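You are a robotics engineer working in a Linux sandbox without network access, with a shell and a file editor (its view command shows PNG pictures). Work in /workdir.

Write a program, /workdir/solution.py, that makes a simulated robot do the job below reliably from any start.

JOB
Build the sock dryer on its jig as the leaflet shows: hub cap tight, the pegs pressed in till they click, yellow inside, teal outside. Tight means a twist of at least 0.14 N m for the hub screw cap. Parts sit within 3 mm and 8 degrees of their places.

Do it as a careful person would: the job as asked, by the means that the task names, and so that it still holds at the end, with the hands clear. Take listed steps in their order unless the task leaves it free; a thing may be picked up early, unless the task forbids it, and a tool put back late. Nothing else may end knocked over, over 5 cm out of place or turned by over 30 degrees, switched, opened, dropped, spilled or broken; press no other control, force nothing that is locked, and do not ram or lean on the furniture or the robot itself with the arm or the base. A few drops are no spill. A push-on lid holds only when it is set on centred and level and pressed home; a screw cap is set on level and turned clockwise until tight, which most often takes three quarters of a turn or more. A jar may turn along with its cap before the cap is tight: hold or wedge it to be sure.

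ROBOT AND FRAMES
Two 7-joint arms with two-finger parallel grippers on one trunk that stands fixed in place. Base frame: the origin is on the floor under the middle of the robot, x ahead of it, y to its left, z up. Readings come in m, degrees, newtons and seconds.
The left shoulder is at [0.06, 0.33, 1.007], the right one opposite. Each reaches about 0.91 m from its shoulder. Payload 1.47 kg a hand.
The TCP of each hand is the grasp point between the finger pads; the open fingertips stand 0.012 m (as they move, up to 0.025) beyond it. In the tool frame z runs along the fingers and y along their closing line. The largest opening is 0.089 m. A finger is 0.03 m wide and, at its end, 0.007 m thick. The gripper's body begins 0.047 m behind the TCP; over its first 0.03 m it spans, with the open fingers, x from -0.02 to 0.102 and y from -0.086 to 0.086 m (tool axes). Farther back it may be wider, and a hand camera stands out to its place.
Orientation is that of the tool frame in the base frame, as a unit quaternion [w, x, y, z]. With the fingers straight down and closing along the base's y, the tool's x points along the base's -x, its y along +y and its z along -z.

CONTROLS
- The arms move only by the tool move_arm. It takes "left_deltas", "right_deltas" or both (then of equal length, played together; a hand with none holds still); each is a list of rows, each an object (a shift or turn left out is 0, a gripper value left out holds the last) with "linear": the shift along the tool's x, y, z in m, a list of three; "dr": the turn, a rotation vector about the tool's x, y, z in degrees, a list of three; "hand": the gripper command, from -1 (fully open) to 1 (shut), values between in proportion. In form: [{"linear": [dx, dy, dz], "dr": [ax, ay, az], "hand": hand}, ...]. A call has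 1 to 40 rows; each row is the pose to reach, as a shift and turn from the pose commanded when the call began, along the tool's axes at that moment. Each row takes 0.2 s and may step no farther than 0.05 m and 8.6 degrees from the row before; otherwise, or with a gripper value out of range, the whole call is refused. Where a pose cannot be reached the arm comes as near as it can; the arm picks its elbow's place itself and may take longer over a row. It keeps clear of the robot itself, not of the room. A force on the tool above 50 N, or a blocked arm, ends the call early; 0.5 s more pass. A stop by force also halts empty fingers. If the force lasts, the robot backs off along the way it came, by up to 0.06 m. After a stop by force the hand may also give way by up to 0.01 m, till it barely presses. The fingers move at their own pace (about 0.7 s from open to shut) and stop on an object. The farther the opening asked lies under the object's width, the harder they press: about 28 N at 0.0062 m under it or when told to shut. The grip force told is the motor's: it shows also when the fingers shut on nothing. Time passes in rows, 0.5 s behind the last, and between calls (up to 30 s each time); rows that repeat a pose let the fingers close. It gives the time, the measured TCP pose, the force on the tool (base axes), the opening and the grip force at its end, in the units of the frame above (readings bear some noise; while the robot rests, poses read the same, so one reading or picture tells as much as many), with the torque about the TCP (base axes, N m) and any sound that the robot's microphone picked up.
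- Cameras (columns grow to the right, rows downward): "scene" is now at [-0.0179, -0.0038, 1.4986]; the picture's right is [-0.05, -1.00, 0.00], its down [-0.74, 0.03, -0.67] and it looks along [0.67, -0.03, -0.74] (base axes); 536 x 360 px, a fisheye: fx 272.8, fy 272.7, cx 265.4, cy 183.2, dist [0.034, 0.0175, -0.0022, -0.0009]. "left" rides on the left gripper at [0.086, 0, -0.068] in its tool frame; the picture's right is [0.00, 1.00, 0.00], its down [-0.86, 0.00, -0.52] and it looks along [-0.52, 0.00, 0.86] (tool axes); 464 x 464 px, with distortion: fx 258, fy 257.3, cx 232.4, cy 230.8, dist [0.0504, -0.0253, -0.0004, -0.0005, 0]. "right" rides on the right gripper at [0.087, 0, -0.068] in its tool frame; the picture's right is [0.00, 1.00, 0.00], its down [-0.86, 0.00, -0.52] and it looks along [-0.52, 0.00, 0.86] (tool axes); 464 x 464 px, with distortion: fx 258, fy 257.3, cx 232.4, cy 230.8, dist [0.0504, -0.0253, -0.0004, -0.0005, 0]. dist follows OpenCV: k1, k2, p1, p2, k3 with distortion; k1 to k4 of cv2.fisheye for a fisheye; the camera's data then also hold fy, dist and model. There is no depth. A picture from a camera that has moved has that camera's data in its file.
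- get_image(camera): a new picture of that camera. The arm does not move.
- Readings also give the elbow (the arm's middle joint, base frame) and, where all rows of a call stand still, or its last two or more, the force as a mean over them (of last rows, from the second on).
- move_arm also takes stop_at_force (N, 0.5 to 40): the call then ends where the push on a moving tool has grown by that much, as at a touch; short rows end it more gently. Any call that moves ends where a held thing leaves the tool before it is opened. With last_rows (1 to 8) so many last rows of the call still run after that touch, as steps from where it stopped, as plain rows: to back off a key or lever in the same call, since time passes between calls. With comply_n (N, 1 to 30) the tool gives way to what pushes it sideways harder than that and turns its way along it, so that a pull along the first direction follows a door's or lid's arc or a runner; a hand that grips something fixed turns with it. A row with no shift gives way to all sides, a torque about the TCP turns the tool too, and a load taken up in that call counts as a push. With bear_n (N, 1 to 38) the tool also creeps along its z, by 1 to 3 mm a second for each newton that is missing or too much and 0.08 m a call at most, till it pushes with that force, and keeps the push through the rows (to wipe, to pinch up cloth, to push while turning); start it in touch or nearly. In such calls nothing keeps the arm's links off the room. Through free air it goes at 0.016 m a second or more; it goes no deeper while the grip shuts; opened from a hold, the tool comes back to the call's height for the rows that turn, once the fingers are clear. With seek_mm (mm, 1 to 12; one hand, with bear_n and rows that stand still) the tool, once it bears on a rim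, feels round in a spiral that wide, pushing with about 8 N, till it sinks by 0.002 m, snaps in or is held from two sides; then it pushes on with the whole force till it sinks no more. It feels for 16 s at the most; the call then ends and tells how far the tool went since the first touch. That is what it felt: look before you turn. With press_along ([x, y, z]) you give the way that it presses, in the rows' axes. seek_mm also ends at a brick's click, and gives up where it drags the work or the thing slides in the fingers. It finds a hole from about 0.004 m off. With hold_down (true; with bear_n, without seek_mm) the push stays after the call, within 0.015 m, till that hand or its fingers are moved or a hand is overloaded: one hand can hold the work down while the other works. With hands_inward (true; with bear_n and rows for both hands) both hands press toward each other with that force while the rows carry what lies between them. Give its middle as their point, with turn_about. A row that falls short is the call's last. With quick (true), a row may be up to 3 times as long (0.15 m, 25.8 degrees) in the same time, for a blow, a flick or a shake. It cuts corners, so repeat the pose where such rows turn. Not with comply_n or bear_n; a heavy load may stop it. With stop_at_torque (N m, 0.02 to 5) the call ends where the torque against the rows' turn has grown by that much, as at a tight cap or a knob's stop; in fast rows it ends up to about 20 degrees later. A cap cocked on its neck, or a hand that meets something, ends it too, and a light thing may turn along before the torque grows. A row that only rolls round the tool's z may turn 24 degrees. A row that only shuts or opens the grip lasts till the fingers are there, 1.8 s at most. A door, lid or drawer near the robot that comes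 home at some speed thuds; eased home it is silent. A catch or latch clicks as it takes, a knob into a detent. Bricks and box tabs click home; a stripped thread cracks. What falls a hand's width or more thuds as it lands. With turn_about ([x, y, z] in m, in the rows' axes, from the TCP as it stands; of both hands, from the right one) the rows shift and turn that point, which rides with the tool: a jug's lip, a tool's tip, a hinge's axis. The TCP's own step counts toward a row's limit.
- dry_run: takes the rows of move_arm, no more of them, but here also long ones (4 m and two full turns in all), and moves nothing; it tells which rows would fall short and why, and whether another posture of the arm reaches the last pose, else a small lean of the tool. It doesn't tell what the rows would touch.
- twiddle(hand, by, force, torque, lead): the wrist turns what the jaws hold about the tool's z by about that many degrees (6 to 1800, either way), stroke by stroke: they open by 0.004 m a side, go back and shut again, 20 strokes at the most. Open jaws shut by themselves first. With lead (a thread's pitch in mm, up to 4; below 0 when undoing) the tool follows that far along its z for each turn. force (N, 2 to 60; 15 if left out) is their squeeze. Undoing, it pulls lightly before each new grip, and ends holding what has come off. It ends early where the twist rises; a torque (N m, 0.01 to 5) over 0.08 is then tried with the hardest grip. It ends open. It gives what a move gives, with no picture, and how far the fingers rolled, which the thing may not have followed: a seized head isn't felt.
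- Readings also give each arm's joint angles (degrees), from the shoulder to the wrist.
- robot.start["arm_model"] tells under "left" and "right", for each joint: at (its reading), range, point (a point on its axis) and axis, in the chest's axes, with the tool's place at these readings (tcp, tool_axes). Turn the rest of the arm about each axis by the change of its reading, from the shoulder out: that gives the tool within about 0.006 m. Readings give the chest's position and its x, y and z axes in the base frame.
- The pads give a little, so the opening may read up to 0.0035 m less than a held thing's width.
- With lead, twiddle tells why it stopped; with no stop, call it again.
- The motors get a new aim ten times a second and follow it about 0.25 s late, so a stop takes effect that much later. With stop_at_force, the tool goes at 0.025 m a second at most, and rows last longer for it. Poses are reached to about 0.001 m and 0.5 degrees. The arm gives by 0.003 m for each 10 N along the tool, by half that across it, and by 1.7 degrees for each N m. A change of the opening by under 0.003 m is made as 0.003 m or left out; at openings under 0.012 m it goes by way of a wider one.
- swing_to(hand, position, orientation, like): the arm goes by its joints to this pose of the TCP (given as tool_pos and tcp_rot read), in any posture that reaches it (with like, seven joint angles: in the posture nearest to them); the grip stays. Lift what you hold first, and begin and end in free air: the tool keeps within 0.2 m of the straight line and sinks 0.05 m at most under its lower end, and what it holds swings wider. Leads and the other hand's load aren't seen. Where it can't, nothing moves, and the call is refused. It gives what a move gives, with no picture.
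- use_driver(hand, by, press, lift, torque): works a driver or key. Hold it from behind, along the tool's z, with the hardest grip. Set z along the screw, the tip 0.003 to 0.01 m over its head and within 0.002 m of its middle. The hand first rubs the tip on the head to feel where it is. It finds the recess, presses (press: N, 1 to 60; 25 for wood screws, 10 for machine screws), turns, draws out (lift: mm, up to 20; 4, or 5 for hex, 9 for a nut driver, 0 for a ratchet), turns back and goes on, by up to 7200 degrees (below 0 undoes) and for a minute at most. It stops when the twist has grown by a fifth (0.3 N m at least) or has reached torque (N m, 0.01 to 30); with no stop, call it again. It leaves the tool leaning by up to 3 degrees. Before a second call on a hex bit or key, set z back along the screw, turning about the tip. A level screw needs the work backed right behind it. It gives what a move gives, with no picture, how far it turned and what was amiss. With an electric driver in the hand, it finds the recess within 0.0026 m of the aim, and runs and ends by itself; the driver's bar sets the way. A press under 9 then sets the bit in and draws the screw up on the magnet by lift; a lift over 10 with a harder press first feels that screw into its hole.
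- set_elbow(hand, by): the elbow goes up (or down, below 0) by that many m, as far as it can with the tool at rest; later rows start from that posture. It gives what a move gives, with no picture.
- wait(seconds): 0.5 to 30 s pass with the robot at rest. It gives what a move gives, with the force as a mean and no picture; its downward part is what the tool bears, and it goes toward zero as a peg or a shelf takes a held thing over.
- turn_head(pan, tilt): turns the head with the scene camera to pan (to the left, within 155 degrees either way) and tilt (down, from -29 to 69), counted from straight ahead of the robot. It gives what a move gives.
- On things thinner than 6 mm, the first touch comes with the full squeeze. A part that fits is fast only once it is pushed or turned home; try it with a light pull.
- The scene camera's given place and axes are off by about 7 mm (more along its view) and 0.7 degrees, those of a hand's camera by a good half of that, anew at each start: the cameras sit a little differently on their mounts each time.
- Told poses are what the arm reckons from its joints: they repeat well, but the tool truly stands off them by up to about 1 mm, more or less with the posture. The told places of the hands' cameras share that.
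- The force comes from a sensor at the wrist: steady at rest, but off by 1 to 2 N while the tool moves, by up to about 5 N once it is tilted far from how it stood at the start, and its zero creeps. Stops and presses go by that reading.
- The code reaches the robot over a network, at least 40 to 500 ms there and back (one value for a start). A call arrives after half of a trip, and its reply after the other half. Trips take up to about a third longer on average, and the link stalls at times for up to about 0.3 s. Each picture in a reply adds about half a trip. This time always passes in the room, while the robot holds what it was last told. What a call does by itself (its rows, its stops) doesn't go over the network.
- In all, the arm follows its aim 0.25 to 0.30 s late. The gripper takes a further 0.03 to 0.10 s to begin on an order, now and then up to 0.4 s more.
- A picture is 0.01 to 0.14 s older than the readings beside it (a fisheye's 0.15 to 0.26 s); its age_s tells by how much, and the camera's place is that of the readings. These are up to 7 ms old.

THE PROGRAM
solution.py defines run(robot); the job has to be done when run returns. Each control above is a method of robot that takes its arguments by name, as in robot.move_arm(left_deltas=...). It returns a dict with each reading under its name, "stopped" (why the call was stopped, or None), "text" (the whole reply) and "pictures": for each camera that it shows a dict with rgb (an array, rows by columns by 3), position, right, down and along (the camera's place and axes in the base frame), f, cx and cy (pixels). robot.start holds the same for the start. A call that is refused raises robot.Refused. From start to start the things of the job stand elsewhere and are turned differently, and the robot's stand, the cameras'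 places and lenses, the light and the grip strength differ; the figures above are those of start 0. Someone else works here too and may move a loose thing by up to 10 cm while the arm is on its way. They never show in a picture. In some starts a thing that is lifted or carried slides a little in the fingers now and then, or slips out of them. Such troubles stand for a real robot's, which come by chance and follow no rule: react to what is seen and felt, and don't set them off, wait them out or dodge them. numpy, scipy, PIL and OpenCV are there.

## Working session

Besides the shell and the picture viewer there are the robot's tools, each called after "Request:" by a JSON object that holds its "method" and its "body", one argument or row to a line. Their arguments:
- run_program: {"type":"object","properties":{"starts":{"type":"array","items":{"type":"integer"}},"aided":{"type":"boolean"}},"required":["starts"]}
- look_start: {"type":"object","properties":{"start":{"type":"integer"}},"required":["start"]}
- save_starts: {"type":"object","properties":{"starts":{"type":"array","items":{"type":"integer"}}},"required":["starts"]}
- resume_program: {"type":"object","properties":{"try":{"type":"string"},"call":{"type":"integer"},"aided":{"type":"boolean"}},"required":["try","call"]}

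Start 0 reads:
time_s: 0.0
left_tool_pos: [0.4352, 0.1579, 1.0587]
left_tcp_rot: [0.0, 0.0, 1.0, 0.0]
left_contact_force: [0.0, 0.0, 0.0]
left_ft_torque: [0.0, 0.0, 0.0]
left_opening: 0.0887
left_grip_force: 0.0
left_joint angles: [82.1, -21.0, -48.3, 115.0, -15.8, 79.8, -141.4]
left_elbow: [0.089, 0.4071, 1.2931]
right_tool_pos: [0.3416, -0.6149, 1.0495]
right_tcp_rot: [0.0, 0.0, 1.0, 0.0]
right_contact_force: [0.0, 0.0, 0.0]
right_ft_torque: [0.0, 0.0, 0.0]
right_opening: 0.0887
right_grip_force: 0.1
right_joint angles: [-43.2, -15.3, -1.8, 119.2, -0.5, 76.1, 135.1]
right_elbow: [0.0391, -0.3131, 1.3031]
chest position: [-0.0, -0.0, 1.007]
chest axes: [[1.0, -0.0002, 0.0], [0.0002, 1.0, 0.0], [0.0, 0.0, 1.0]]
head pan, tilt: [-2.6, 48.1]
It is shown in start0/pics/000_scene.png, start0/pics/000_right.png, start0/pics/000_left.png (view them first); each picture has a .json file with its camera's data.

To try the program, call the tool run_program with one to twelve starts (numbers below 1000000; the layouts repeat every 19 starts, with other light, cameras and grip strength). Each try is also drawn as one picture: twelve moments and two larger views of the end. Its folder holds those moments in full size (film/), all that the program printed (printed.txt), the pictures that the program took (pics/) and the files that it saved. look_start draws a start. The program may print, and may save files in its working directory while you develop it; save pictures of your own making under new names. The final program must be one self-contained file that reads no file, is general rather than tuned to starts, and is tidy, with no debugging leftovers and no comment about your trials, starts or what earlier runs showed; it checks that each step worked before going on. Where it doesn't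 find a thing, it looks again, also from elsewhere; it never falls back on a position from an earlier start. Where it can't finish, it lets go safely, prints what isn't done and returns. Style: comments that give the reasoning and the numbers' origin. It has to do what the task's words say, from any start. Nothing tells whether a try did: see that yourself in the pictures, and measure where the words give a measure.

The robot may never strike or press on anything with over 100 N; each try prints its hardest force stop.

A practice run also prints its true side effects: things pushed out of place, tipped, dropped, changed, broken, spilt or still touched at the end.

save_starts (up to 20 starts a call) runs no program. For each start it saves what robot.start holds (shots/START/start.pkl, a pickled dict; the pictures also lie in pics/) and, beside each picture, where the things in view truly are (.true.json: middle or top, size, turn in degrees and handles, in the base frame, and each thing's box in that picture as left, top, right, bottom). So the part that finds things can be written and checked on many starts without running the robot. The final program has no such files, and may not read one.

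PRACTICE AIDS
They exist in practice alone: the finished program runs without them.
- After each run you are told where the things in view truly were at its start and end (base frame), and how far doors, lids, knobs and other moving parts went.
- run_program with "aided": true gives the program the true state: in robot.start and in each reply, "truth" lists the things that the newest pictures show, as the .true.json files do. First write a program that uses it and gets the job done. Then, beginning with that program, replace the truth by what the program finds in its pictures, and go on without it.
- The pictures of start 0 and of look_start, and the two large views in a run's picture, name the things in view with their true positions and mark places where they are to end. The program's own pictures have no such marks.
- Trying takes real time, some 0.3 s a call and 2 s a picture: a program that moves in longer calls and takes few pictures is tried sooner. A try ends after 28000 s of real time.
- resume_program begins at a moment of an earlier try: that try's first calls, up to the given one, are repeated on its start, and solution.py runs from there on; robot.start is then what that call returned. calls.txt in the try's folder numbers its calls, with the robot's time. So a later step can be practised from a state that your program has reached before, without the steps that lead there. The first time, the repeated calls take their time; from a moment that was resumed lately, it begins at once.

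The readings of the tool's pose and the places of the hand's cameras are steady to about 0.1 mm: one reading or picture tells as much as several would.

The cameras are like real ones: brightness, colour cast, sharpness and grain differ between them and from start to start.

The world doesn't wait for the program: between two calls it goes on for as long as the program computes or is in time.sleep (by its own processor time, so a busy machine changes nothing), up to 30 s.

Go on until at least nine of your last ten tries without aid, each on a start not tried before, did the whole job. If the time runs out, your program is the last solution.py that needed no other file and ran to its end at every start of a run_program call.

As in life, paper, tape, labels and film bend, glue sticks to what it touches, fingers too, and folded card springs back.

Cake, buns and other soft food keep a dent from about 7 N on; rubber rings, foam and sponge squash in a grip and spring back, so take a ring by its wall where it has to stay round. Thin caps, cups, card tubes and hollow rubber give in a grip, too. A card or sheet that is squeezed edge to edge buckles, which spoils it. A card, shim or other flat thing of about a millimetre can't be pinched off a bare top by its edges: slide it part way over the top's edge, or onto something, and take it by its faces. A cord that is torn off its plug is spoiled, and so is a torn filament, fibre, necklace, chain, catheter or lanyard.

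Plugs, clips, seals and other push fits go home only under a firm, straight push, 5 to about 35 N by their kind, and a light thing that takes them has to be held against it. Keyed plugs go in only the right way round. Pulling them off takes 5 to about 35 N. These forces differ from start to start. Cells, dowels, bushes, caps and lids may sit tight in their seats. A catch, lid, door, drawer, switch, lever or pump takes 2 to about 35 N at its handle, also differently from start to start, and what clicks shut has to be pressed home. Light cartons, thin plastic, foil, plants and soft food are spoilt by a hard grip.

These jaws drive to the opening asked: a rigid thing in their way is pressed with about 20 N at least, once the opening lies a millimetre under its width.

```bash
cd /workdir; ls -laR . | head -50; cat start0/pics/*.json; nproc; free -g; python3 -V
```

```text
.:
total 16
drwxr-xr-x  4 agent agent 4096 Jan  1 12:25 .
drwxr-xr-x 22 root  root  4096 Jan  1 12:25 ..
drwxr-xr-x  2 agent agent 4096 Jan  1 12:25 pics
drwxr-xr-x  3 agent agent 4096 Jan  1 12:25 start0

./pics:
total 8
drwxr-xr-x 2 agent agent 4096 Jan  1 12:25 .
drwxr-xr-x 4 agent agent 4096 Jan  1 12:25 ..

./start0:
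total 12
drwxr-xr-x 3 agent agent 4096 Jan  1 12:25 .
drwxr-xr-x 4 agent agent 4096 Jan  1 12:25 ..
drwxr-xr-x 2 agent agent 4096 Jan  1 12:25 pics

./start0/pics:
total 824
drwxr-xr-x 2 agent agent   4096 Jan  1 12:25 .
drwxr-xr-x 3 agent agent   4096 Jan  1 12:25 ..
-rw-r--r-- 1 agent agent    274 Jan  1  1970 000_left.json
-rw-r--r-- 1 agent agent 302983 Jan  1  1970 000_left.png
-rw-r--r-- 1 agent agent    273 Jan  1  1970 000_right.json
-rw-r--r-- 1 agent agent 267677 Jan  1  1970 000_right.png
-rw-r--r-- 1 agent agent    275 Jan  1  1970 000_scene.json
-rw-r--r-- 1 agent agent 247360 Jan  1  1970 000_scene.png
{"position": [0.349, 0.1581, 1.1265], "right": [0.0014, 1.0, 0.0011], "down": [0.8562, -0.0017, 0.5166], "along": [0.5166, 0.0002, -0.8562], "f": 258.0, "cx": 232.4, "cy": 230.8, "fy": 257.3, "dist": [0.0504, -0.0253, -0.0004, -0.0005, 0], "model": "radial", "age_s": 0.029}{"position": [0.2555, -0.614, 1.117], "right": [0.0014, 1.0, 0.0006], "down": [0.856, -0.0015, 0.5171], "along": [0.5171, -0.0002, -0.856], "f": 258.0, "cx": 232.4, "cy": 230.8, "fy": 257.3, "dist": [0.0504, -0.0253, -0.0004, -0.0005, 0], "model": "radial", "age_s": 0.053}{"position": [-0.0179, -0.0038, 1.4986], "right": [-0.0455, -0.999, 0.0], "down": [-0.744, 0.0339, -0.6673], "along": [0.6666, -0.0304, -0.7448], "f": 272.8, "cx": 265.4, "cy": 183.2, "fy": 272.7, "dist": [0.034, 0.0175, -0.0022, -0.0009], "model": "fisheye", "age_s": 0.175}2
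               total        used        free      shared  buff/cache   available
Mem:               3           0           3           0           0           3
Swap:              0           0           0
Python 3.13.15
```

View /workdir/start0/pics/000_scene.png

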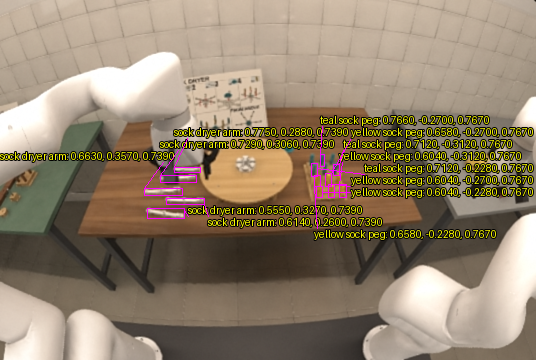

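View /workdir/start0/pics/000_right.png

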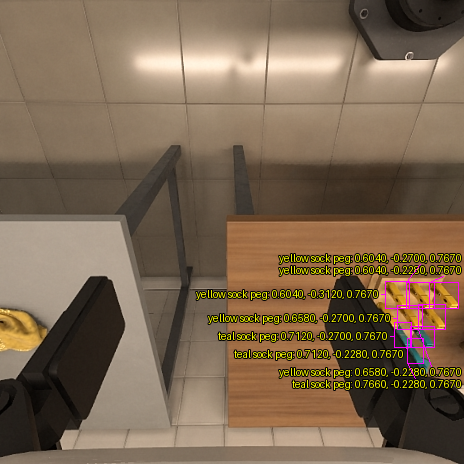

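View /workdir/start0/pics/000_left.png

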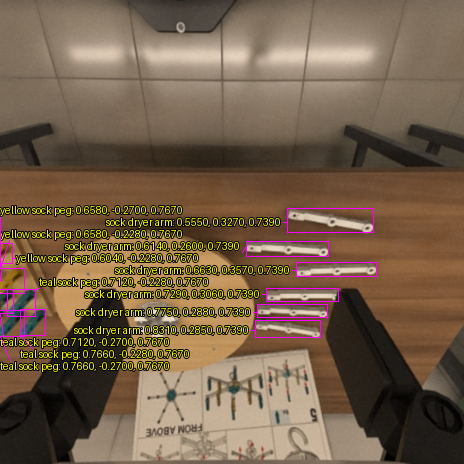

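Request:
{"method": "save_starts", "body": {
  "starts": [0,1,2,3,4,5,6,7,8,9,10,11,12,13,14,15,16,17,18]
}}

```text
shots/0: start.pkl, pics/000_scene.true.json, pics/000_right.true.json, pics/000_left.true.json
shots/1: start.pkl, pics/000_scene.true.json, pics/000_right.true.json, pics/000_left.true.json
shots/2: start.pkl, pics/000_scene.true.json, pics/000_right.true.json, pics/000_left.true.json
shots/3: start.pkl, pics/000_scene.true.json, pics/000_right.true.json, pics/000_left.true.json
shots/4: start.pkl, pics/000_scene.true.json, pics/000_right.true.json, pics/000_left.true.json
shots/5: start.pkl, pics/000_scene.true.json, pics/000_right.true.json, pics/000_left.true.json
shots/6: start.pkl, pics/000_scene.true.json, pics/000_right.true.json, pics/000_left.true.json
shots/7: start.pkl, pics/000_scene.true.json, pics/000_right.true.json, pics/000_left.true.json
shots/8: start.pkl, pics/000_scene.true.json, pics/000_right.true.json, pics/000_left.true.json
shots/9: start.pkl, pics/000_scene.true.json, pics/000_right.true.json, pics/000_left.true.json
shots/10: start.pkl, pics/000_scene.true.json, pics/000_right.true.json, pics/000_left.true.json
shots/11: start.pkl, pics/000_scene.true.json, pics/000_right.true.json, pics/000_left.true.json
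shots/12: start.pkl, pics/000_scene.true.json, pics/000_right.true.json, pics/000_left.true.json
shots/13: start.pkl, pics/000_scene.true.json, pics/000_right.true.json, pics/000_left.true.json
shots/14: start.pkl, pics/000_scene.true.json, pics/000_right.true.json, pics/000_left.true.json
shots/15: start.pkl, pics/000_scene.true.json, pics/000_right.true.json, pics/000_left.true.json
shots/16: start.pkl, pics/000_scene.true.json, pics/000_right.true.json, pics/000_left.true.json
shots/17: start.pkl, pics/000_scene.true.json, pics/000_right.true.json, pics/000_left.true.json
shots/18: start.pkl, pics/000_scene.true.json, pics/000_right.true.json, pics/000_left.true.json
```

```bash
cd /workdir; ls -la shots/0 shots/0/pics; cat shots/0/pics/000_scene.true.json; echo; cat shots/0/pics/000_left.true.json; python3 -c "
import pickle
s=pickle.load(open('shots/0/start.pkl','rb'))
for k,v in s.items():
    if k=='pictures':
        for c,p in v.items(): print(c,{a:(b.shape if a=='rgb' else b) for a,b in p.items()})
    else: print(k,':',v)
"
```

```text
shots/0:
total 1844
drwxr-xr-x  3 agent agent    4096 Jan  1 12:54 .
drwxr-xr-x 21 agent agent    4096 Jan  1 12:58 ..
drwxr-xr-x  2 agent agent    4096 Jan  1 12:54 pics
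-rw-r--r--  1 agent agent 1875713 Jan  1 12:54 start.pkl

shots/0/pics:
total 812
drwxr-xr-x 2 agent agent   4096 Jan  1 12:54 .
drwxr-xr-x 3 agent agent   4096 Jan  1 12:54 ..
-rw-r--r-- 1 agent agent    274 Jan  1  1970 000_left.json
-rw-r--r-- 1 agent agent 293196 Jan  1  1970 000_left.png
-rw-r--r-- 1 agent agent   2693 Jan  1  1970 000_left.true.json
-rw-r--r-- 1 agent agent    273 Jan  1  1970 000_right.json
-rw-r--r-- 1 agent agent 266872 Jan  1  1970 000_right.png
-rw-r--r-- 1 agent agent   2564 Jan  1  1970 000_right.true.json
-rw-r--r-- 1 agent agent    275 Jan  1  1970 000_scene.json
-rw-r--r-- 1 agent agent 231982 Jan  1  1970 000_scene.png
-rw-r--r-- 1 agent agent   2709 Jan  1  1970 000_scene.true.json
{"time_s": 0.0, "things": [{"name": "sock dryer arm", "centre": [0.555, 0.327, 0.739], "size": [0.148, 0.017, 0.018], "yaw": 78.0, "tilt": 0, "foot_top_z": [0.73, 0.748], "box": [147, 208, 184, 218]}, {"name": "sock dryer arm", "centre": [0.614, 0.26, 0.739], "size": [0.148, 0.017, 0.018], "yaw": 85.0, "tilt": 0, "foot_top_z": [0.73, 0.748], "box": [166, 198, 204, 204]}, {"name": "sock dryer arm", "centre": [0.663, 0.357, 0.739], "size": [0.148, 0.017, 0.018], "yaw": 92.0, "tilt": 0, "foot_top_z": [0.73, 0.748], "box": [144, 188, 182, 195]}, {"name": "sock dryer arm", "centre": [0.729, 0.306, 0.739], "size": [0.148, 0.017, 0.018], "yaw": 90.0, "tilt": 0, "foot_top_z": [0.73, 0.748], "box": [160, 175, 196, 182]}, {"name": "sock dryer arm", "centre": [0.775, 0.288, 0.739], "size": [0.148, 0.017, 0.018], "yaw": 86.0, "tilt": 0, "foot_top_z": [0.73, 0.748], "box": [174, 167, 200, 172]}, {"name": "sock dryer arm", "centre": [0.831, 0.285, 0.739], "size": [0.148, 0.017, 0.018], "yaw": 77.0, "tilt": 0, "foot_top_z": [0.73, 0.748]}, {"name": "yellow sock peg", "centre":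 [0.604, -0.228, 0.767], "size": [0.016, 0.013, 0.065], "yaw": 0.0, "tilt": 0, "foot_top_z": [0.735, 0.8], "box": [316, 186, 322, 197]}, {"name": "teal sock peg", "centre": [0.712, -0.228, 0.767], "size": [0.016, 0.013, 0.065], "yaw": 0.0, "tilt": 0, "foot_top_z": [0.735, 0.8], "box": [311, 163, 317, 176]}, {"name": "yellow sock peg", "centre": [0.604, -0.27, 0.767], "size": [0.016, 0.013, 0.065], "yaw": 0.0, "tilt": 0, "foot_top_z": [0.735, 0.8], "box": [328, 184, 334, 197]}, {"name": "teal sock peg", "centre": [0.712, -0.27, 0.767], "size": [0.016, 0.013, 0.065], "yaw": 0.0, "tilt": 0, "foot_top_z": [0.735, 0.8]}, {"name": "yellow sock peg", "centre": [0.604, -0.312, 0.767], "size": [0.016, 0.013, 0.065], "yaw": 0.0, "tilt": 0, "foot_top_z": [0.735, 0.8], "box": [339, 184, 346, 197]}, {"name": "teal sock peg", "centre": [0.712, -0.312, 0.767], "size": [0.016, 0.013, 0.065], "yaw": 0.0, "tilt": 0, "foot_top_z": [0.735, 0.8], "box": [333, 164, 339, 175]}, {"name": "yellow sock peg", "centre": [0.658, -0.228, 0.767], "size": [0.016, 0.013, 0.065], "yaw": 0.0, "tilt": 0, "foot_top_z": [0.735, 0.8], "box": [314, 175, 320, 186]}, {"name": "teal sock peg", "centre": [0.766, -0.228, 0.767], "size": [0.016, 0.013, 0.065], "yaw": 0.0, "tilt": 0, "foot_top_z": [0.735, 0.8]}, {"name": "yellow sock peg", "centre": [0.658, -0.27, 0.767], "size": [0.016, 0.013, 0.065], "yaw": 0.0, "tilt": 0, "foot_top_z": [0.735, 0.8], "box": [325, 173, 331, 186]}, {"name": "teal sock peg", "centre": [0.766, -0.27, 0.767], "size": [0.016, 0.013, 0.065], "yaw": 0.0, "tilt": 0, "foot_top_z": [0.735, 0.8], "box": [320, 154, 324, 166]}]}
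{"time_s": 0.0, "things": [{"name": "sock dryer arm", "centre": [0.555, 0.327, 0.739], "size": [0.148, 0.017, 0.018], "yaw": 78.0, "tilt": 0, "foot_top_z": [0.73, 0.748], "box": [287, 208, 373, 232]}, {"name": "sock dryer arm", "centre": [0.614, 0.26, 0.739], "size": [0.148, 0.017, 0.018], "yaw": 85.0, "tilt": 0, "foot_top_z": [0.73, 0.748], "box": [246, 241, 328, 256]}, {"name": "sock dryer arm", "centre": [0.663, 0.357, 0.739], "size": [0.148, 0.017, 0.018], "yaw": 92.0, "tilt": 0, "foot_top_z": [0.73, 0.748], "box": [296, 262, 376, 276]}, {"name": "sock dryer arm", "centre": [0.729, 0.306, 0.739], "size": [0.148, 0.017, 0.018], "yaw": 90.0, "tilt": 0, "foot_top_z": [0.73, 0.748], "box": [266, 288, 338, 301]}, {"name": "sock dryer arm", "centre": [0.775, 0.288, 0.739], "size": [0.148, 0.017, 0.018], "yaw": 86.0, "tilt": 0, "foot_top_z": [0.73, 0.748], "box": [257, 304, 327, 317]}, {"name": "sock dryer arm", "centre": [0.831, 0.285, 0.739], "size": [0.148, 0.017, 0.018], "yaw": 77.0, "tilt": 0, "foot_top_z": [0.73, 0.748], "box": [255, 320, 320, 337]}, {"name": "yellow sock peg", "centre": [0.604, -0.228, 0.767], "size": [0.016, 0.013, 0.065], "yaw": 0.0, "tilt": 0, "foot_top_z": [0.735, 0.8], "box": [-6, 243, 12, 263]}, {"name": "teal sock peg", "centre": [0.712, -0.228, 0.767], "size": [0.016, 0.013, 0.065], "yaw": 0.0, "tilt": 0, "foot_top_z": [0.735, 0.8], "box": [7, 289, 35, 316]}, {"name": "yellow sock peg", "centre": [0.604, -0.27, 0.767], "size": [0.016, 0.013, 0.065], "yaw": 0.0, "tilt": 0, "foot_top_z": [0.735, 0.8]}, {"name": "teal sock peg", "centre": [0.712, -0.27, 0.767], "size": [0.016, 0.013, 0.065], "yaw": 0.0, "tilt": 0, "foot_top_z": [0.735, 0.8], "box": [-6, 289, 13, 313]}, {"name": "yellow sock peg", "centre": [0.604, -0.312, 0.767], "size": [0.016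, 0.013, 0.065], "yaw": 0.0, "tilt": 0, "foot_top_z": [0.735, 0.8]}, {"name": "teal sock peg", "centre": [0.712, -0.312, 0.767], "size": [0.016, 0.013, 0.065], "yaw": 0.0, "tilt": 0, "foot_top_z": [0.735, 0.8]}, {"name": "yellow sock peg", "centre": [0.658, -0.228, 0.767], "size": [0.016, 0.013, 0.065], "yaw": 0.0, "tilt": 0, "foot_top_z": [0.735, 0.8], "box": [-6, 268, 24, 293]}, {"name": "teal sock peg", "centre": [0.766, -0.228, 0.767], "size": [0.016, 0.013, 0.065], "yaw": 0.0, "tilt": 0, "foot_top_z": [0.735, 0.8], "box": [20, 309, 45, 335]}, {"name": "yellow sock peg", "centre": [0.658, -0.27, 0.767], "size": [0.016, 0.013, 0.065], "yaw": 0.0, "tilt": 0, "foot_top_z": [0.735, 0.8], "box": [-6, 268, 1, 280]}, {"name": "teal sock peg", "centre": [0.766, -0.27, 0.767], "size": [0.016, 0.013, 0.065], "yaw": 0.0, "tilt": 0, "foot_top_z": [0.735, 0.8], "box": [-4, 310, 24, 336]}]}stopped : None
text : time_s: 0.0
left_tool_pos: [0.4352, 0.1579, 1.0587]
left_tcp_rot: [0.0, 0.0, 1.0, 0.0]
left_contact_force: [0.0, 0.0, 0.0]
left_ft_torque: [0.0, 0.0, 0.0]
left_opening: 0.0887
left_grip_force: 0.0
left_joint angles: [82.1, -21.0, -48.3, 115.0, -15.8, 79.8, -141.4]
left_elbow: [0.089, 0.4071, 1.2931]
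right_tool_pos: [0.3416, -0.6149, 1.0495]
right_tcp_rot: [0.0, 0.0, 1.0, 0.0]
right_contact_force: [0.0, 0.0, 0.0]
right_ft_torque: [0.0, 0.0, 0.0]
right_opening: 0.0887
right_grip_force: 0.1
right_joint angles: [-43.2, -15.3, -1.8, 119.2, -0.5, 76.1, 135.1]
right_elbow: [0.0391, -0.3131, 1.3031]
chest position: [-0.0, -0.0, 1.007]
chest axes: [[1.0, -0.0002, 0.0], [0.0002, 1.0, 0.0], [0.0, 0.0, 1.0]]
head pan, tilt: [-2.6, 48.1]
time_s : 0.0
left_tool_pos : [0.4352, 0.1579, 1.0587]
left_tcp_rot : [0.0, 0.0, 1.0, 0.0]
left_contact_force : [0.0, 0.0, 0.0]
left_ft_torque : [0.0, 0.0, 0.0]
left_opening : 0.0887
left_grip_force : 0.0
left_joint angles : [82.1, -21.0, -48.3, 115.0, -15.8, 79.8, -141.4]
left_elbow : [0.089, 0.4071, 1.2931]
right_tool_pos : [0.3416, -0.6149, 1.0495]
right_tcp_rot : [0.0, 0.0, 1.0, 0.0]
right_contact_force : [0.0, 0.0, 0.0]
right_ft_torque : [0.0, 0.0, 0.0]
right_opening : 0.0887
right_grip_force : 0.1
right_joint angles : [-43.2, -15.3, -1.8, 119.2, -0.5, 76.1, 135.1]
right_elbow : [0.0391, -0.3131, 1.3031]
chest position : [-0.0, -0.0, 1.007]
chest axes : [[1.0, -0.0002, 0.0], [0.0002, 1.0, 0.0], [0.0, 0.0, 1.0]]
head pan, tilt : [-2.6, 48.1]
scene {'position': array([-0.0179, -0.0038,  1.4986]), 'right': array([-0.0455, -0.999 ,  0.    ]), 'down': array([-0.744 ,  0.0339, -0.6673]), 'along': array([ 0.6666, -0.0304, -0.7448]), 'f': 272.8, 'cx': 265.4, 'cy': 183.2, 'fy': 272.7, 'dist': array([ 0.034 ,  0.0175, -0.0022, -0.0009]), 'model': 'fisheye', 'age_s': 0.175, 'rgb': (360, 536, 3)}
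right {'position': array([ 0.2555, -0.614 ,  1.117 ]), 'right': array([1.4e-03, 1.0e+00, 6.0e-04]), 'down': array([ 0.856 , -0.0015,  0.5171]), 'along': array([ 5.171e-01, -2.000e-04, -8.560e-01]), 'f': 258.0, 'cx': 232.4, 'cy': 230.8, 'fy': 257.3, 'dist': array([ 0.0504, -0.0253, -0.0004, -0.0005,  0.    ]), 'model': 'radial', 'age_s': 0.053, 'rgb': (464, 464, 3)}
left {'position': array([0.349 , 0.1581, 1.1265]), 'right': array([0.0014, 1.    , 0.0011]), 'down': array([ 0.8562, -0.0017,  0.5166]), 'along': array([ 5.166e-01,  2.000e-04, -8.562e-01]), 'f': 258.0, 'cx': 232.4, 'cy': 230.8, 'fy': 257.3, 'dist': array([ 0.0504, -0.0253, -0.0004, -0.0005,  0.    ]), 'model': 'radial', 'age_s': 0.029, 'rgb': (464, 464, 3)}
arm_model : {'left': {'at': [82.09, -21.04, -48.35, 114.97, -15.82, 79.78, -141.38], 'range': [[-175.0, 175.0], [-116.0, 118.0], [-175.0, 175.0], [-3.0, 181.0], [-175.0, 175.0], [-95.0, 178.0], [-175.0, 175.0]], 'point': [[0.06, 0.33, 0.0], [0.06, 0.33, 0.0], [0.0455, 0.4342, 0.2735], [0.0889, 0.4073, 0.286], [0.3758, 0.2053, 0.2985], [0.3758, 0.2053, 0.2985], [0.4352, 0.1579, 0.2015]], 'axis': [[0.0, 0.0, -1.0], [0.9905, 0.1376, 0.0], [0.0494, -0.3556, -0.9333], [0.5623, 0.7822, -0.2683], [-0.7691, 0.6139, 0.1777], [0.6238, 0.7816, 0.0001], [0.0002, -0.0003, 1.0]], 'slides': [False, False, False, False, False, False, False], 'tcp': [0.4352, 0.158, 0.0517], 'tool_axes': [[-1.0, -0.0003, 0.0002], [-0.0003, 1.0, 0.0003], [-0.0002, 0.0003, -1.0]]}, 'right': {'at': [-43.24, -15.29, -1.81, 119.17, -0.49, 76.11, 135.12], 'range': [[-175.0, 175.0], [-116.0, 118.0], [-175.0, 175.0], [-3.0, 181.0], [-175.0, 175.0], [-95.0, 178.0], [-175.0, 175.0]], 'point': [[0.06, -0.33, 0.0], [0.06, -0.33, 0.0], [0.0037, -0.2771, 0.2826], [0.0394, -0.313, 0.2965], [0.2878, -0.5611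, 0.2895], [0.2878, -0.5611, 0.2895], [0.3417, -0.6147, 0.1925]], 'axis': [[0.0, 0.0, 1.0], [0.685, 0.7285, 0.0], [-0.1921, 0.1806, 0.9646], [0.7069, 0.7073, 0.0083], [0.6881, -0.6848, -0.24], [0.7054, 0.7088, 0.0], [0.0001, -0.0001, -1.0]], 'slides': [False, False, False, False, False, False, False], 'tcp': [0.3417, -0.6147, 0.0427], 'tool_axes': [[-1.0, -0.0003, -0.0001], [-0.0003, 1.0, -0.0001], [0.0001, -0.0001, -1.0]]}}
```

```bash
cd /workdir; python3 -c "
import json,glob
for s in range(19):
    d={}
    for f in glob.glob(f'shots/{s}/pics/*.true.json'):
        for t in json.load(open(f))['things']:
            d[(t['name'],tuple(t['centre']))]=t
    print('start',s)
    for k in sorted(d): 
        t=d[k]
        if 'peg' in k[0]: continue
        print('   ',k[0],k[1],t['size'],t['yaw'],t['foot_top_z'])
    print('    Y',[k[1][:2] for k in sorted(d) if 'yellow' in k[0]], set(d[k]['yaw'] for k in d if 'peg' in k[0]))
    print('    T',[k[1][:2] for k in sorted(d) if 'teal' in k[0]])
"
python3 -c "
import cv2,numpy as np
ims=[cv2.imread(f'/workdir/shots/{s}/pics/000_scene.png') for s in range(19)]
ims.append(ims[0]*0)
for k in range(2):
    sub=ims[k*10:k*10+10]
    cv2.imwrite(f'/tmp/m{k}.png',np.vstack([np.hstack(sub[i*3:i*3+3]) for i in range(3)]))
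"
```

```text
start 0
    sock dryer arm (0.555, 0.327, 0.739) [0.148, 0.017, 0.018] 78.0 [0.73, 0.748]
    sock dryer arm (0.614, 0.26, 0.739) [0.148, 0.017, 0.018] 85.0 [0.73, 0.748]
    sock dryer arm (0.663, 0.357, 0.739) [0.148, 0.017, 0.018] 92.0 [0.73, 0.748]
    sock dryer arm (0.729, 0.306, 0.739) [0.148, 0.017, 0.018] 90.0 [0.73, 0.748]
    sock dryer arm (0.775, 0.288, 0.739) [0.148, 0.017, 0.018] 86.0 [0.73, 0.748]
    sock dryer arm (0.831, 0.285, 0.739) [0.148, 0.017, 0.018] 77.0 [0.73, 0.748]
    Y [(0.604, -0.312), (0.604, -0.27), (0.604, -0.228), (0.658, -0.27), (0.658, -0.228)] {0.0}
    T [(0.712, -0.312), (0.712, -0.27), (0.712, -0.228), (0.766, -0.27), (0.766, -0.228)]
start 1
    sock dryer arm (0.528, 0.296, 0.739) [0.148, 0.017, 0.018] 79.0 [0.73, 0.748]
    sock dryer arm (0.59, 0.328, 0.739) [0.148, 0.017, 0.018] 84.0 [0.73, 0.748]
    sock dryer arm (0.641, 0.327, 0.739) [0.148, 0.017, 0.018] 85.0 [0.73, 0.748]
    sock dryer arm (0.709, 0.342, 0.739) [0.148, 0.017, 0.018] 70.0 [0.73, 0.748]
    sock dryer arm (0.783, 0.363, 0.739) [0.148, 0.017, 0.018] 89.0 [0.73, 0.748]
    sock dryer arm (0.877, 0.336, 0.739) [0.148, 0.017, 0.018] 109.0 [0.73, 0.748]
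    Y [(0.604, -0.312), (0.604, -0.27), (0.604, -0.228), (0.658, -0.27), (0.658, -0.228)] {0.0}
    T [(0.712, -0.312), (0.712, -0.27), (0.712, -0.228), (0.766, -0.27), (0.766, -0.228)]
start 2
    sock dryer arm (0.505, 0.311, 0.739) [0.148, 0.017, 0.018] 87.0 [0.73, 0.748]
    sock dryer arm (0.603, 0.309, 0.739) [0.148, 0.017, 0.018] 93.0 [0.73, 0.748]
    sock dryer arm (0.652, 0.323, 0.739) [0.148, 0.017, 0.018] 101.0 [0.73, 0.748]
    sock dryer arm (0.721, 0.262, 0.739) [0.148, 0.017, 0.018] 79.0 [0.73, 0.748]
    sock dryer arm (0.776, 0.325, 0.739) [0.148, 0.017, 0.018] 85.0 [0.73, 0.748]
    sock dryer arm (0.871, 0.314, 0.739) [0.148, 0.017, 0.018] 52.0 [0.73, 0.748]
    Y [(0.604, -0.312), (0.604, -0.27), (0.604, -0.228), (0.658, -0.27), (0.658, -0.228)] {0.0}
    T [(0.712, -0.312), (0.712, -0.27), (0.712, -0.228), (0.766, -0.27), (0.766, -0.228)]
start 3
    sock dryer arm (0.518, 0.362, 0.739) [0.148, 0.017, 0.018] 90.0 [0.73, 0.748]
    sock dryer arm (0.604, 0.374, 0.739) [0.148, 0.017, 0.018] 100.0 [0.73, 0.748]
    sock dryer arm (0.668, 0.343, 0.739) [0.148, 0.017, 0.018] 89.0 [0.73, 0.748]
    sock dryer arm (0.718, 0.367, 0.739) [0.148, 0.017, 0.018] 94.0 [0.73, 0.748]
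    sock dryer arm (0.775, 0.346, 0.739) [0.148, 0.017, 0.018] 101.0 [0.73, 0.748]
    sock dryer arm (0.842, 0.27, 0.739) [0.148, 0.017, 0.018] 100.0 [0.73, 0.748]
    Y [(0.604, -0.312), (0.604, -0.27), (0.604, -0.228), (0.658, -0.27), (0.658, -0.228)] {0.0}
    T [(0.712, -0.312), (0.712, -0.27), (0.712, -0.228), (0.766, -0.27), (0.766, -0.228)]
start 4
    sock dryer arm (0.554, 0.243, 0.739) [0.148, 0.017, 0.018] 88.0 [0.73, 0.748]
    sock dryer arm (0.615, 0.288, 0.739) [0.148, 0.017, 0.018] 99.0 [0.73, 0.748]
    sock dryer arm (0.665, 0.33, 0.739) [0.148, 0.017, 0.018] 90.0 [0.73, 0.748]
    sock dryer arm (0.718, 0.379, 0.739) [0.148, 0.017, 0.018] 91.0 [0.73, 0.748]
    sock dryer arm (0.776, 0.375, 0.739) [0.148, 0.017, 0.018] 75.0 [0.73, 0.748]
    sock dryer arm (0.858, 0.351, 0.739) [0.148, 0.017, 0.018] 92.0 [0.73, 0.748]
    Y [(0.604, -0.312), (0.604, -0.27), (0.604, -0.228), (0.658, -0.27), (0.658, -0.228)] {0.0}
    T [(0.712, -0.312), (0.712, -0.27), (0.712, -0.228), (0.766, -0.27), (0.766, -0.228)]
start 5
    sock dryer arm (0.555, 0.293, 0.739) [0.148, 0.017, 0.018] 78.0 [0.73, 0.748]
    sock dryer arm (0.615, 0.304, 0.739) [0.148, 0.017, 0.018] 92.0 [0.73, 0.748]
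    sock dryer arm (0.669, 0.33, 0.739) [0.148, 0.017, 0.018] 93.0 [0.73, 0.748]
    sock dryer arm (0.726, 0.351, 0.739) [0.148, 0.017, 0.018] 96.0 [0.73, 0.748]
    sock dryer arm (0.78, 0.338, 0.739) [0.148, 0.017, 0.018] 94.0 [0.73, 0.748]
    sock dryer arm (0.873, 0.25, 0.739) [0.148, 0.017, 0.018] 116.0 [0.73, 0.748]
    Y [(0.604, -0.312), (0.604, -0.27), (0.604, -0.228), (0.658, -0.27), (0.658, -0.228)] {0.0}
    T [(0.712, -0.312), (0.712, -0.27), (0.712, -0.228), (0.766, -0.27), (0.766, -0.228)]
start 6
    sock dryer arm (0.232, 0.65, 0.739) [0.148, 0.017, 0.018] 136.0 [0.73, 0.748]
    sock dryer arm (0.267, 0.752, 0.739) [0.148, 0.017, 0.018] 135.0 [0.73, 0.748]
    sock dryer arm (0.286, 0.663, 0.739) [0.148, 0.017, 0.018] 130.0 [0.73, 0.748]
    sock dryer arm (0.364, 0.722, 0.739) [0.148, 0.017, 0.018] 140.0 [0.73, 0.748]
    sock dryer arm (0.475, 0.791, 0.739) [0.148, 0.017, 0.018] 139.0 [0.73, 0.748]
    Y [(0.588, 0.266), (0.618, 0.236), (0.626, 0.304), (0.648, 0.207), (0.656, 0.275), (0.686, 0.245)] {45.0}
    T [(0.665, 0.343), (0.694, 0.313), (0.703, 0.381), (0.724, 0.283), (0.732, 0.351)]
start 7
    sock dryer arm (0.545, 0.257, 0.739) [0.148, 0.017, 0.018] 98.0 [0.73, 0.748]
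    sock dryer arm (0.59, 0.244, 0.739) [0.148, 0.017, 0.018] 88.0 [0.73, 0.748]
    sock dryer arm (0.649, 0.383, 0.739) [0.148, 0.017, 0.018] 93.0 [0.73, 0.748]
    sock dryer arm (0.704, 0.275, 0.739) [0.148, 0.017, 0.018] 100.0 [0.73, 0.748]
    sock dryer arm (0.778, 0.294, 0.739) [0.148, 0.017, 0.018] 89.0 [0.73, 0.748]
    sock dryer arm (0.869, 0.244, 0.739) [0.148, 0.017, 0.018] 110.0 [0.73, 0.748]
    Y [(0.604, -0.312), (0.604, -0.27), (0.604, -0.228), (0.658, -0.27), (0.658, -0.228)] {0.0}
    T [(0.712, -0.312), (0.712, -0.27), (0.712, -0.228), (0.766, -0.27), (0.766, -0.228)]
start 8
    sock dryer arm (0.54, 0.24, 0.739) [0.148, 0.017, 0.018] 93.0 [0.73, 0.748]
    sock dryer arm (0.59, 0.378, 0.739) [0.148, 0.017, 0.018] 82.0 [0.73, 0.748]
    sock dryer arm (0.649, 0.372, 0.739) [0.148, 0.017, 0.018] 87.0 [0.73, 0.748]
    sock dryer arm (0.716, 0.336, 0.739) [0.148, 0.017, 0.018] 100.0 [0.73, 0.748]
    sock dryer arm (0.776, 0.304, 0.739) [0.148, 0.017, 0.018] 83.0 [0.73, 0.748]
    sock dryer arm (0.911, 0.258, 0.739) [0.148, 0.017, 0.018] 82.0 [0.73, 0.748]
    Y [(0.604, -0.312), (0.604, -0.27), (0.604, -0.228), (0.658, -0.27), (0.658, -0.228)] {0.0}
    T [(0.712, -0.312), (0.712, -0.27), (0.712, -0.228), (0.766, -0.27), (0.766, -0.228)]
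start 9
    sock dryer arm (0.568, 0.225, 0.739) [0.148, 0.017, 0.018] 94.0 [0.73, 0.748]
    sock dryer arm (0.61, 0.316, 0.739) [0.148, 0.017, 0.018] 92.0 [0.73, 0.748]
    sock dryer arm (0.674, 0.246, 0.739) [0.148, 0.017, 0.018] 87.0 [0.73, 0.748]
    sock dryer arm (0.728, 0.359, 0.739) [0.148, 0.017, 0.018] 91.0 [0.73, 0.748]
    sock dryer arm (0.771, 0.354, 0.739) [0.148, 0.017, 0.018] 88.0 [0.73, 0.748]
    sock dryer arm (0.847, 0.323, 0.739) [0.148, 0.017, 0.018] 116.0 [0.73, 0.748]
    Y [(0.604, -0.312), (0.604, -0.27), (0.604, -0.228), (0.658, -0.27), (0.658, -0.228)] {0.0}
    T [(0.712, -0.312), (0.712, -0.27), (0.712, -0.228), (0.766, -0.27), (0.766, -0.228)]
start 10
    sock dryer arm (0.509, 0.247, 0.739) [0.148, 0.017, 0.018] 93.0 [0.73, 0.748]
    sock dryer arm (0.597, 0.318, 0.739) [0.148, 0.017, 0.018] 81.0 [0.73, 0.748]
    sock dryer arm (0.662, 0.348, 0.739) [0.148, 0.017, 0.018] 79.0 [0.73, 0.748]
    sock dryer arm (0.72, 0.311, 0.739) [0.148, 0.017, 0.018] 88.0 [0.73, 0.748]
    sock dryer arm (0.765, 0.347, 0.739) [0.148, 0.017, 0.018] 86.0 [0.73, 0.748]
    sock dryer arm (0.859, 0.297, 0.739) [0.148, 0.017, 0.018] 89.0 [0.73, 0.748]
    Y [(0.604, -0.312), (0.604, -0.27), (0.604, -0.228), (0.658, -0.27), (0.658, -0.228)] {0.0}
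    T [(0.712, -0.312), (0.712, -0.27), (0.712, -0.228), (0.766, -0.27), (0.766, -0.228)]
start 11
    sock dryer arm (0.54, 0.319, 0.739) [0.148, 0.017, 0.018] 65.0 [0.73, 0.748]
    sock dryer arm (0.622, 0.315, 0.739) [0.148, 0.017, 0.018] 98.0 [0.73, 0.748]
    sock dryer arm (0.677, 0.375, 0.739) [0.148, 0.017, 0.018] 92.0 [0.73, 0.748]
    sock dryer arm (0.716, 0.369, 0.739) [0.148, 0.017, 0.018] 93.0 [0.73, 0.748]
    sock dryer arm (0.773, 0.353, 0.739) [0.148, 0.017, 0.018] 97.0 [0.73, 0.748]
    sock dryer arm (0.833, 0.372, 0.739) [0.148, 0.017, 0.018] 99.0 [0.73, 0.748]
    Y [(0.604, -0.312), (0.604, -0.27), (0.604, -0.228), (0.658, -0.27), (0.658, -0.228)] {0.0}
    T [(0.712, -0.312), (0.712, -0.27), (0.712, -0.228), (0.766, -0.27), (0.766, -0.228)]
start 12
    sock dryer arm (0.529, 0.213, 0.739) [0.148, 0.017, 0.018] 110.0 [0.73, 0.748]
    sock dryer arm (0.595, 0.379, 0.739) [0.148, 0.017, 0.018] 89.0 [0.73, 0.748]
    sock dryer arm (0.659, 0.294, 0.739) [0.148, 0.017, 0.018] 97.0 [0.73, 0.748]
    sock dryer arm (0.712, 0.371, 0.739) [0.148, 0.017, 0.018] 92.0 [0.73, 0.748]
    sock dryer arm (0.753, 0.307, 0.739) [0.148, 0.017, 0.018] 86.0 [0.73, 0.748]
    sock dryer arm (0.892, 0.311, 0.739) [0.148, 0.017, 0.018] 88.0 [0.73, 0.748]
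    Y [(0.604, -0.312), (0.604, -0.27), (0.604, -0.228), (0.658, -0.27), (0.658, -0.228)] {0.0}
    T [(0.712, -0.312), (0.712, -0.27), (0.712, -0.228), (0.766, -0.27), (0.766, -0.228)]
start 13
    sock dryer arm (0.53, 0.351, 0.739) [0.148, 0.017, 0.018] 96.0 [0.73, 0.748]
    sock dryer arm (0.62, 0.365, 0.739) [0.148, 0.017, 0.018] 98.0 [0.73, 0.748]
    sock dryer arm (0.668, 0.367, 0.739) [0.148, 0.017, 0.018] 86.0 [0.73, 0.748]
    sock dryer arm (0.724, 0.369, 0.739) [0.148, 0.017, 0.018] 90.0 [0.73, 0.748]
    sock dryer arm (0.776, 0.335, 0.739) [0.148, 0.017, 0.018] 90.0 [0.73, 0.748]
    sock dryer arm (0.896, 0.335, 0.739) [0.148, 0.017, 0.018] 114.0 [0.73, 0.748]
    Y [(0.604, -0.312), (0.604, -0.27), (0.604, -0.228), (0.658, -0.27), (0.658, -0.228)] {0.0}
    T [(0.712, -0.312), (0.712, -0.27), (0.712, -0.228), (0.766, -0.27), (0.766, -0.228)]
start 14
    sock dryer arm (0.546, 0.2, 0.739) [0.148, 0.017, 0.018] 97.0 [0.73, 0.748]
    sock dryer arm (0.594, 0.366, 0.739) [0.148, 0.017, 0.018] 99.0 [0.73, 0.748]
    sock dryer arm (0.668, 0.281, 0.739) [0.148, 0.017, 0.018] 89.0 [0.73, 0.748]
    sock dryer arm (0.714, 0.323, 0.739) [0.148, 0.017, 0.018] 90.0 [0.73, 0.748]
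    sock dryer arm (0.779, 0.266, 0.739) [0.148, 0.017, 0.018] 86.0 [0.73, 0.748]
    sock dryer arm (0.855, 0.29, 0.739) [0.148, 0.017, 0.018] 84.0 [0.73, 0.748]
    Y [(0.604, -0.312), (0.604, -0.27), (0.604, -0.228), (0.658, -0.27), (0.658, -0.228)] {0.0}
    T [(0.712, -0.312), (0.712, -0.27), (0.712, -0.228), (0.766, -0.27), (0.766, -0.228)]
start 15
    sock dryer arm (0.519, 0.296, 0.739) [0.148, 0.017, 0.018] 83.0 [0.73, 0.748]
    sock dryer arm (0.614, 0.36, 0.739) [0.148, 0.017, 0.018] 83.0 [0.73, 0.748]
    sock dryer arm (0.663, 0.255, 0.739) [0.148, 0.017, 0.018] 89.0 [0.73, 0.748]
    sock dryer arm (0.717, 0.365, 0.739) [0.148, 0.017, 0.018] 99.0 [0.73, 0.748]
    sock dryer arm (0.774, 0.281, 0.739) [0.148, 0.017, 0.018] 85.0 [0.73, 0.748]
    sock dryer arm (0.898, 0.257, 0.739) [0.148, 0.017, 0.018] 77.0 [0.73, 0.748]
    Y [(0.604, -0.312), (0.604, -0.27), (0.604, -0.228), (0.658, -0.27), (0.658, -0.228)] {0.0}
    T [(0.712, -0.312), (0.712, -0.27), (0.712, -0.228), (0.766, -0.27), (0.766, -0.228)]
start 16
    sock dryer arm (0.559, 0.215, 0.739) [0.148, 0.017, 0.018] 88.0 [0.73, 0.748]
    sock dryer arm (0.596, 0.248, 0.739) [0.148, 0.017, 0.018] 89.0 [0.73, 0.748]
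    sock dryer arm (0.665, 0.298, 0.739) [0.148, 0.017, 0.018] 91.0 [0.73, 0.748]
    sock dryer arm (0.715, 0.324, 0.739) [0.148, 0.017, 0.018] 89.0 [0.73, 0.748]
    sock dryer arm (0.773, 0.3, 0.739) [0.148, 0.017, 0.018] 79.0 [0.73, 0.748]
    sock dryer arm (0.857, 0.282, 0.739) [0.148, 0.017, 0.018] 87.0 [0.73, 0.748]
    Y [(0.604, -0.312), (0.604, -0.27), (0.604, -0.228), (0.658, -0.27), (0.658, -0.228)] {0.0}
    T [(0.712, -0.312), (0.712, -0.27), (0.712, -0.228), (0.766, -0.27), (0.766, -0.228)]
start 17
    sock dryer arm (0.524, 0.334, 0.739) [0.148, 0.017, 0.018] 94.0 [0.73, 0.748]
    sock dryer arm (0.587, 0.327, 0.739) [0.148, 0.017, 0.018] 94.0 [0.73, 0.748]
    sock dryer arm (0.665, 0.291, 0.739) [0.148, 0.017, 0.018] 97.0 [0.73, 0.748]
    sock dryer arm (0.721, 0.339, 0.739) [0.148, 0.017, 0.018] 82.0 [0.73, 0.748]
    sock dryer arm (0.786, 0.304, 0.739) [0.148, 0.017, 0.018] 90.0 [0.73, 0.748]
    sock dryer arm (0.876, 0.301, 0.739) [0.148, 0.017, 0.018] 67.0 [0.73, 0.748]
    Y [(0.604, -0.312), (0.604, -0.27), (0.604, -0.228), (0.658, -0.27), (0.658, -0.228)] {0.0}
    T [(0.712, -0.312), (0.712, -0.27), (0.712, -0.228), (0.766, -0.27), (0.766, -0.228)]
start 18
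    sock dryer arm (0.551, 0.301, 0.739) [0.148, 0.017, 0.018] 69.0 [0.73, 0.748]
    sock dryer arm (0.621, 0.343, 0.739) [0.148, 0.017, 0.018] 91.0 [0.73, 0.748]
    sock dryer arm (0.667, 0.329, 0.739) [0.148, 0.017, 0.018] 90.0 [0.73, 0.748]
    sock dryer arm (0.716, 0.372, 0.739) [0.148, 0.017, 0.018] 79.0 [0.73, 0.748]
    sock dryer arm (0.778, 0.323, 0.739) [0.148, 0.017, 0.018] 82.0 [0.73, 0.748]
    sock dryer arm (0.853, 0.345, 0.739) [0.148, 0.017, 0.018] 90.0 [0.73, 0.748]
    Y [(0.604, -0.312), (0.604, -0.27), (0.604, -0.228), (0.658, -0.27), (0.658, -0.228)] {0.0}
    T [(0.712, -0.312), (0.712, -0.27), (0.712, -0.228), (0.766, -0.27), (0.766, -0.228)]
```

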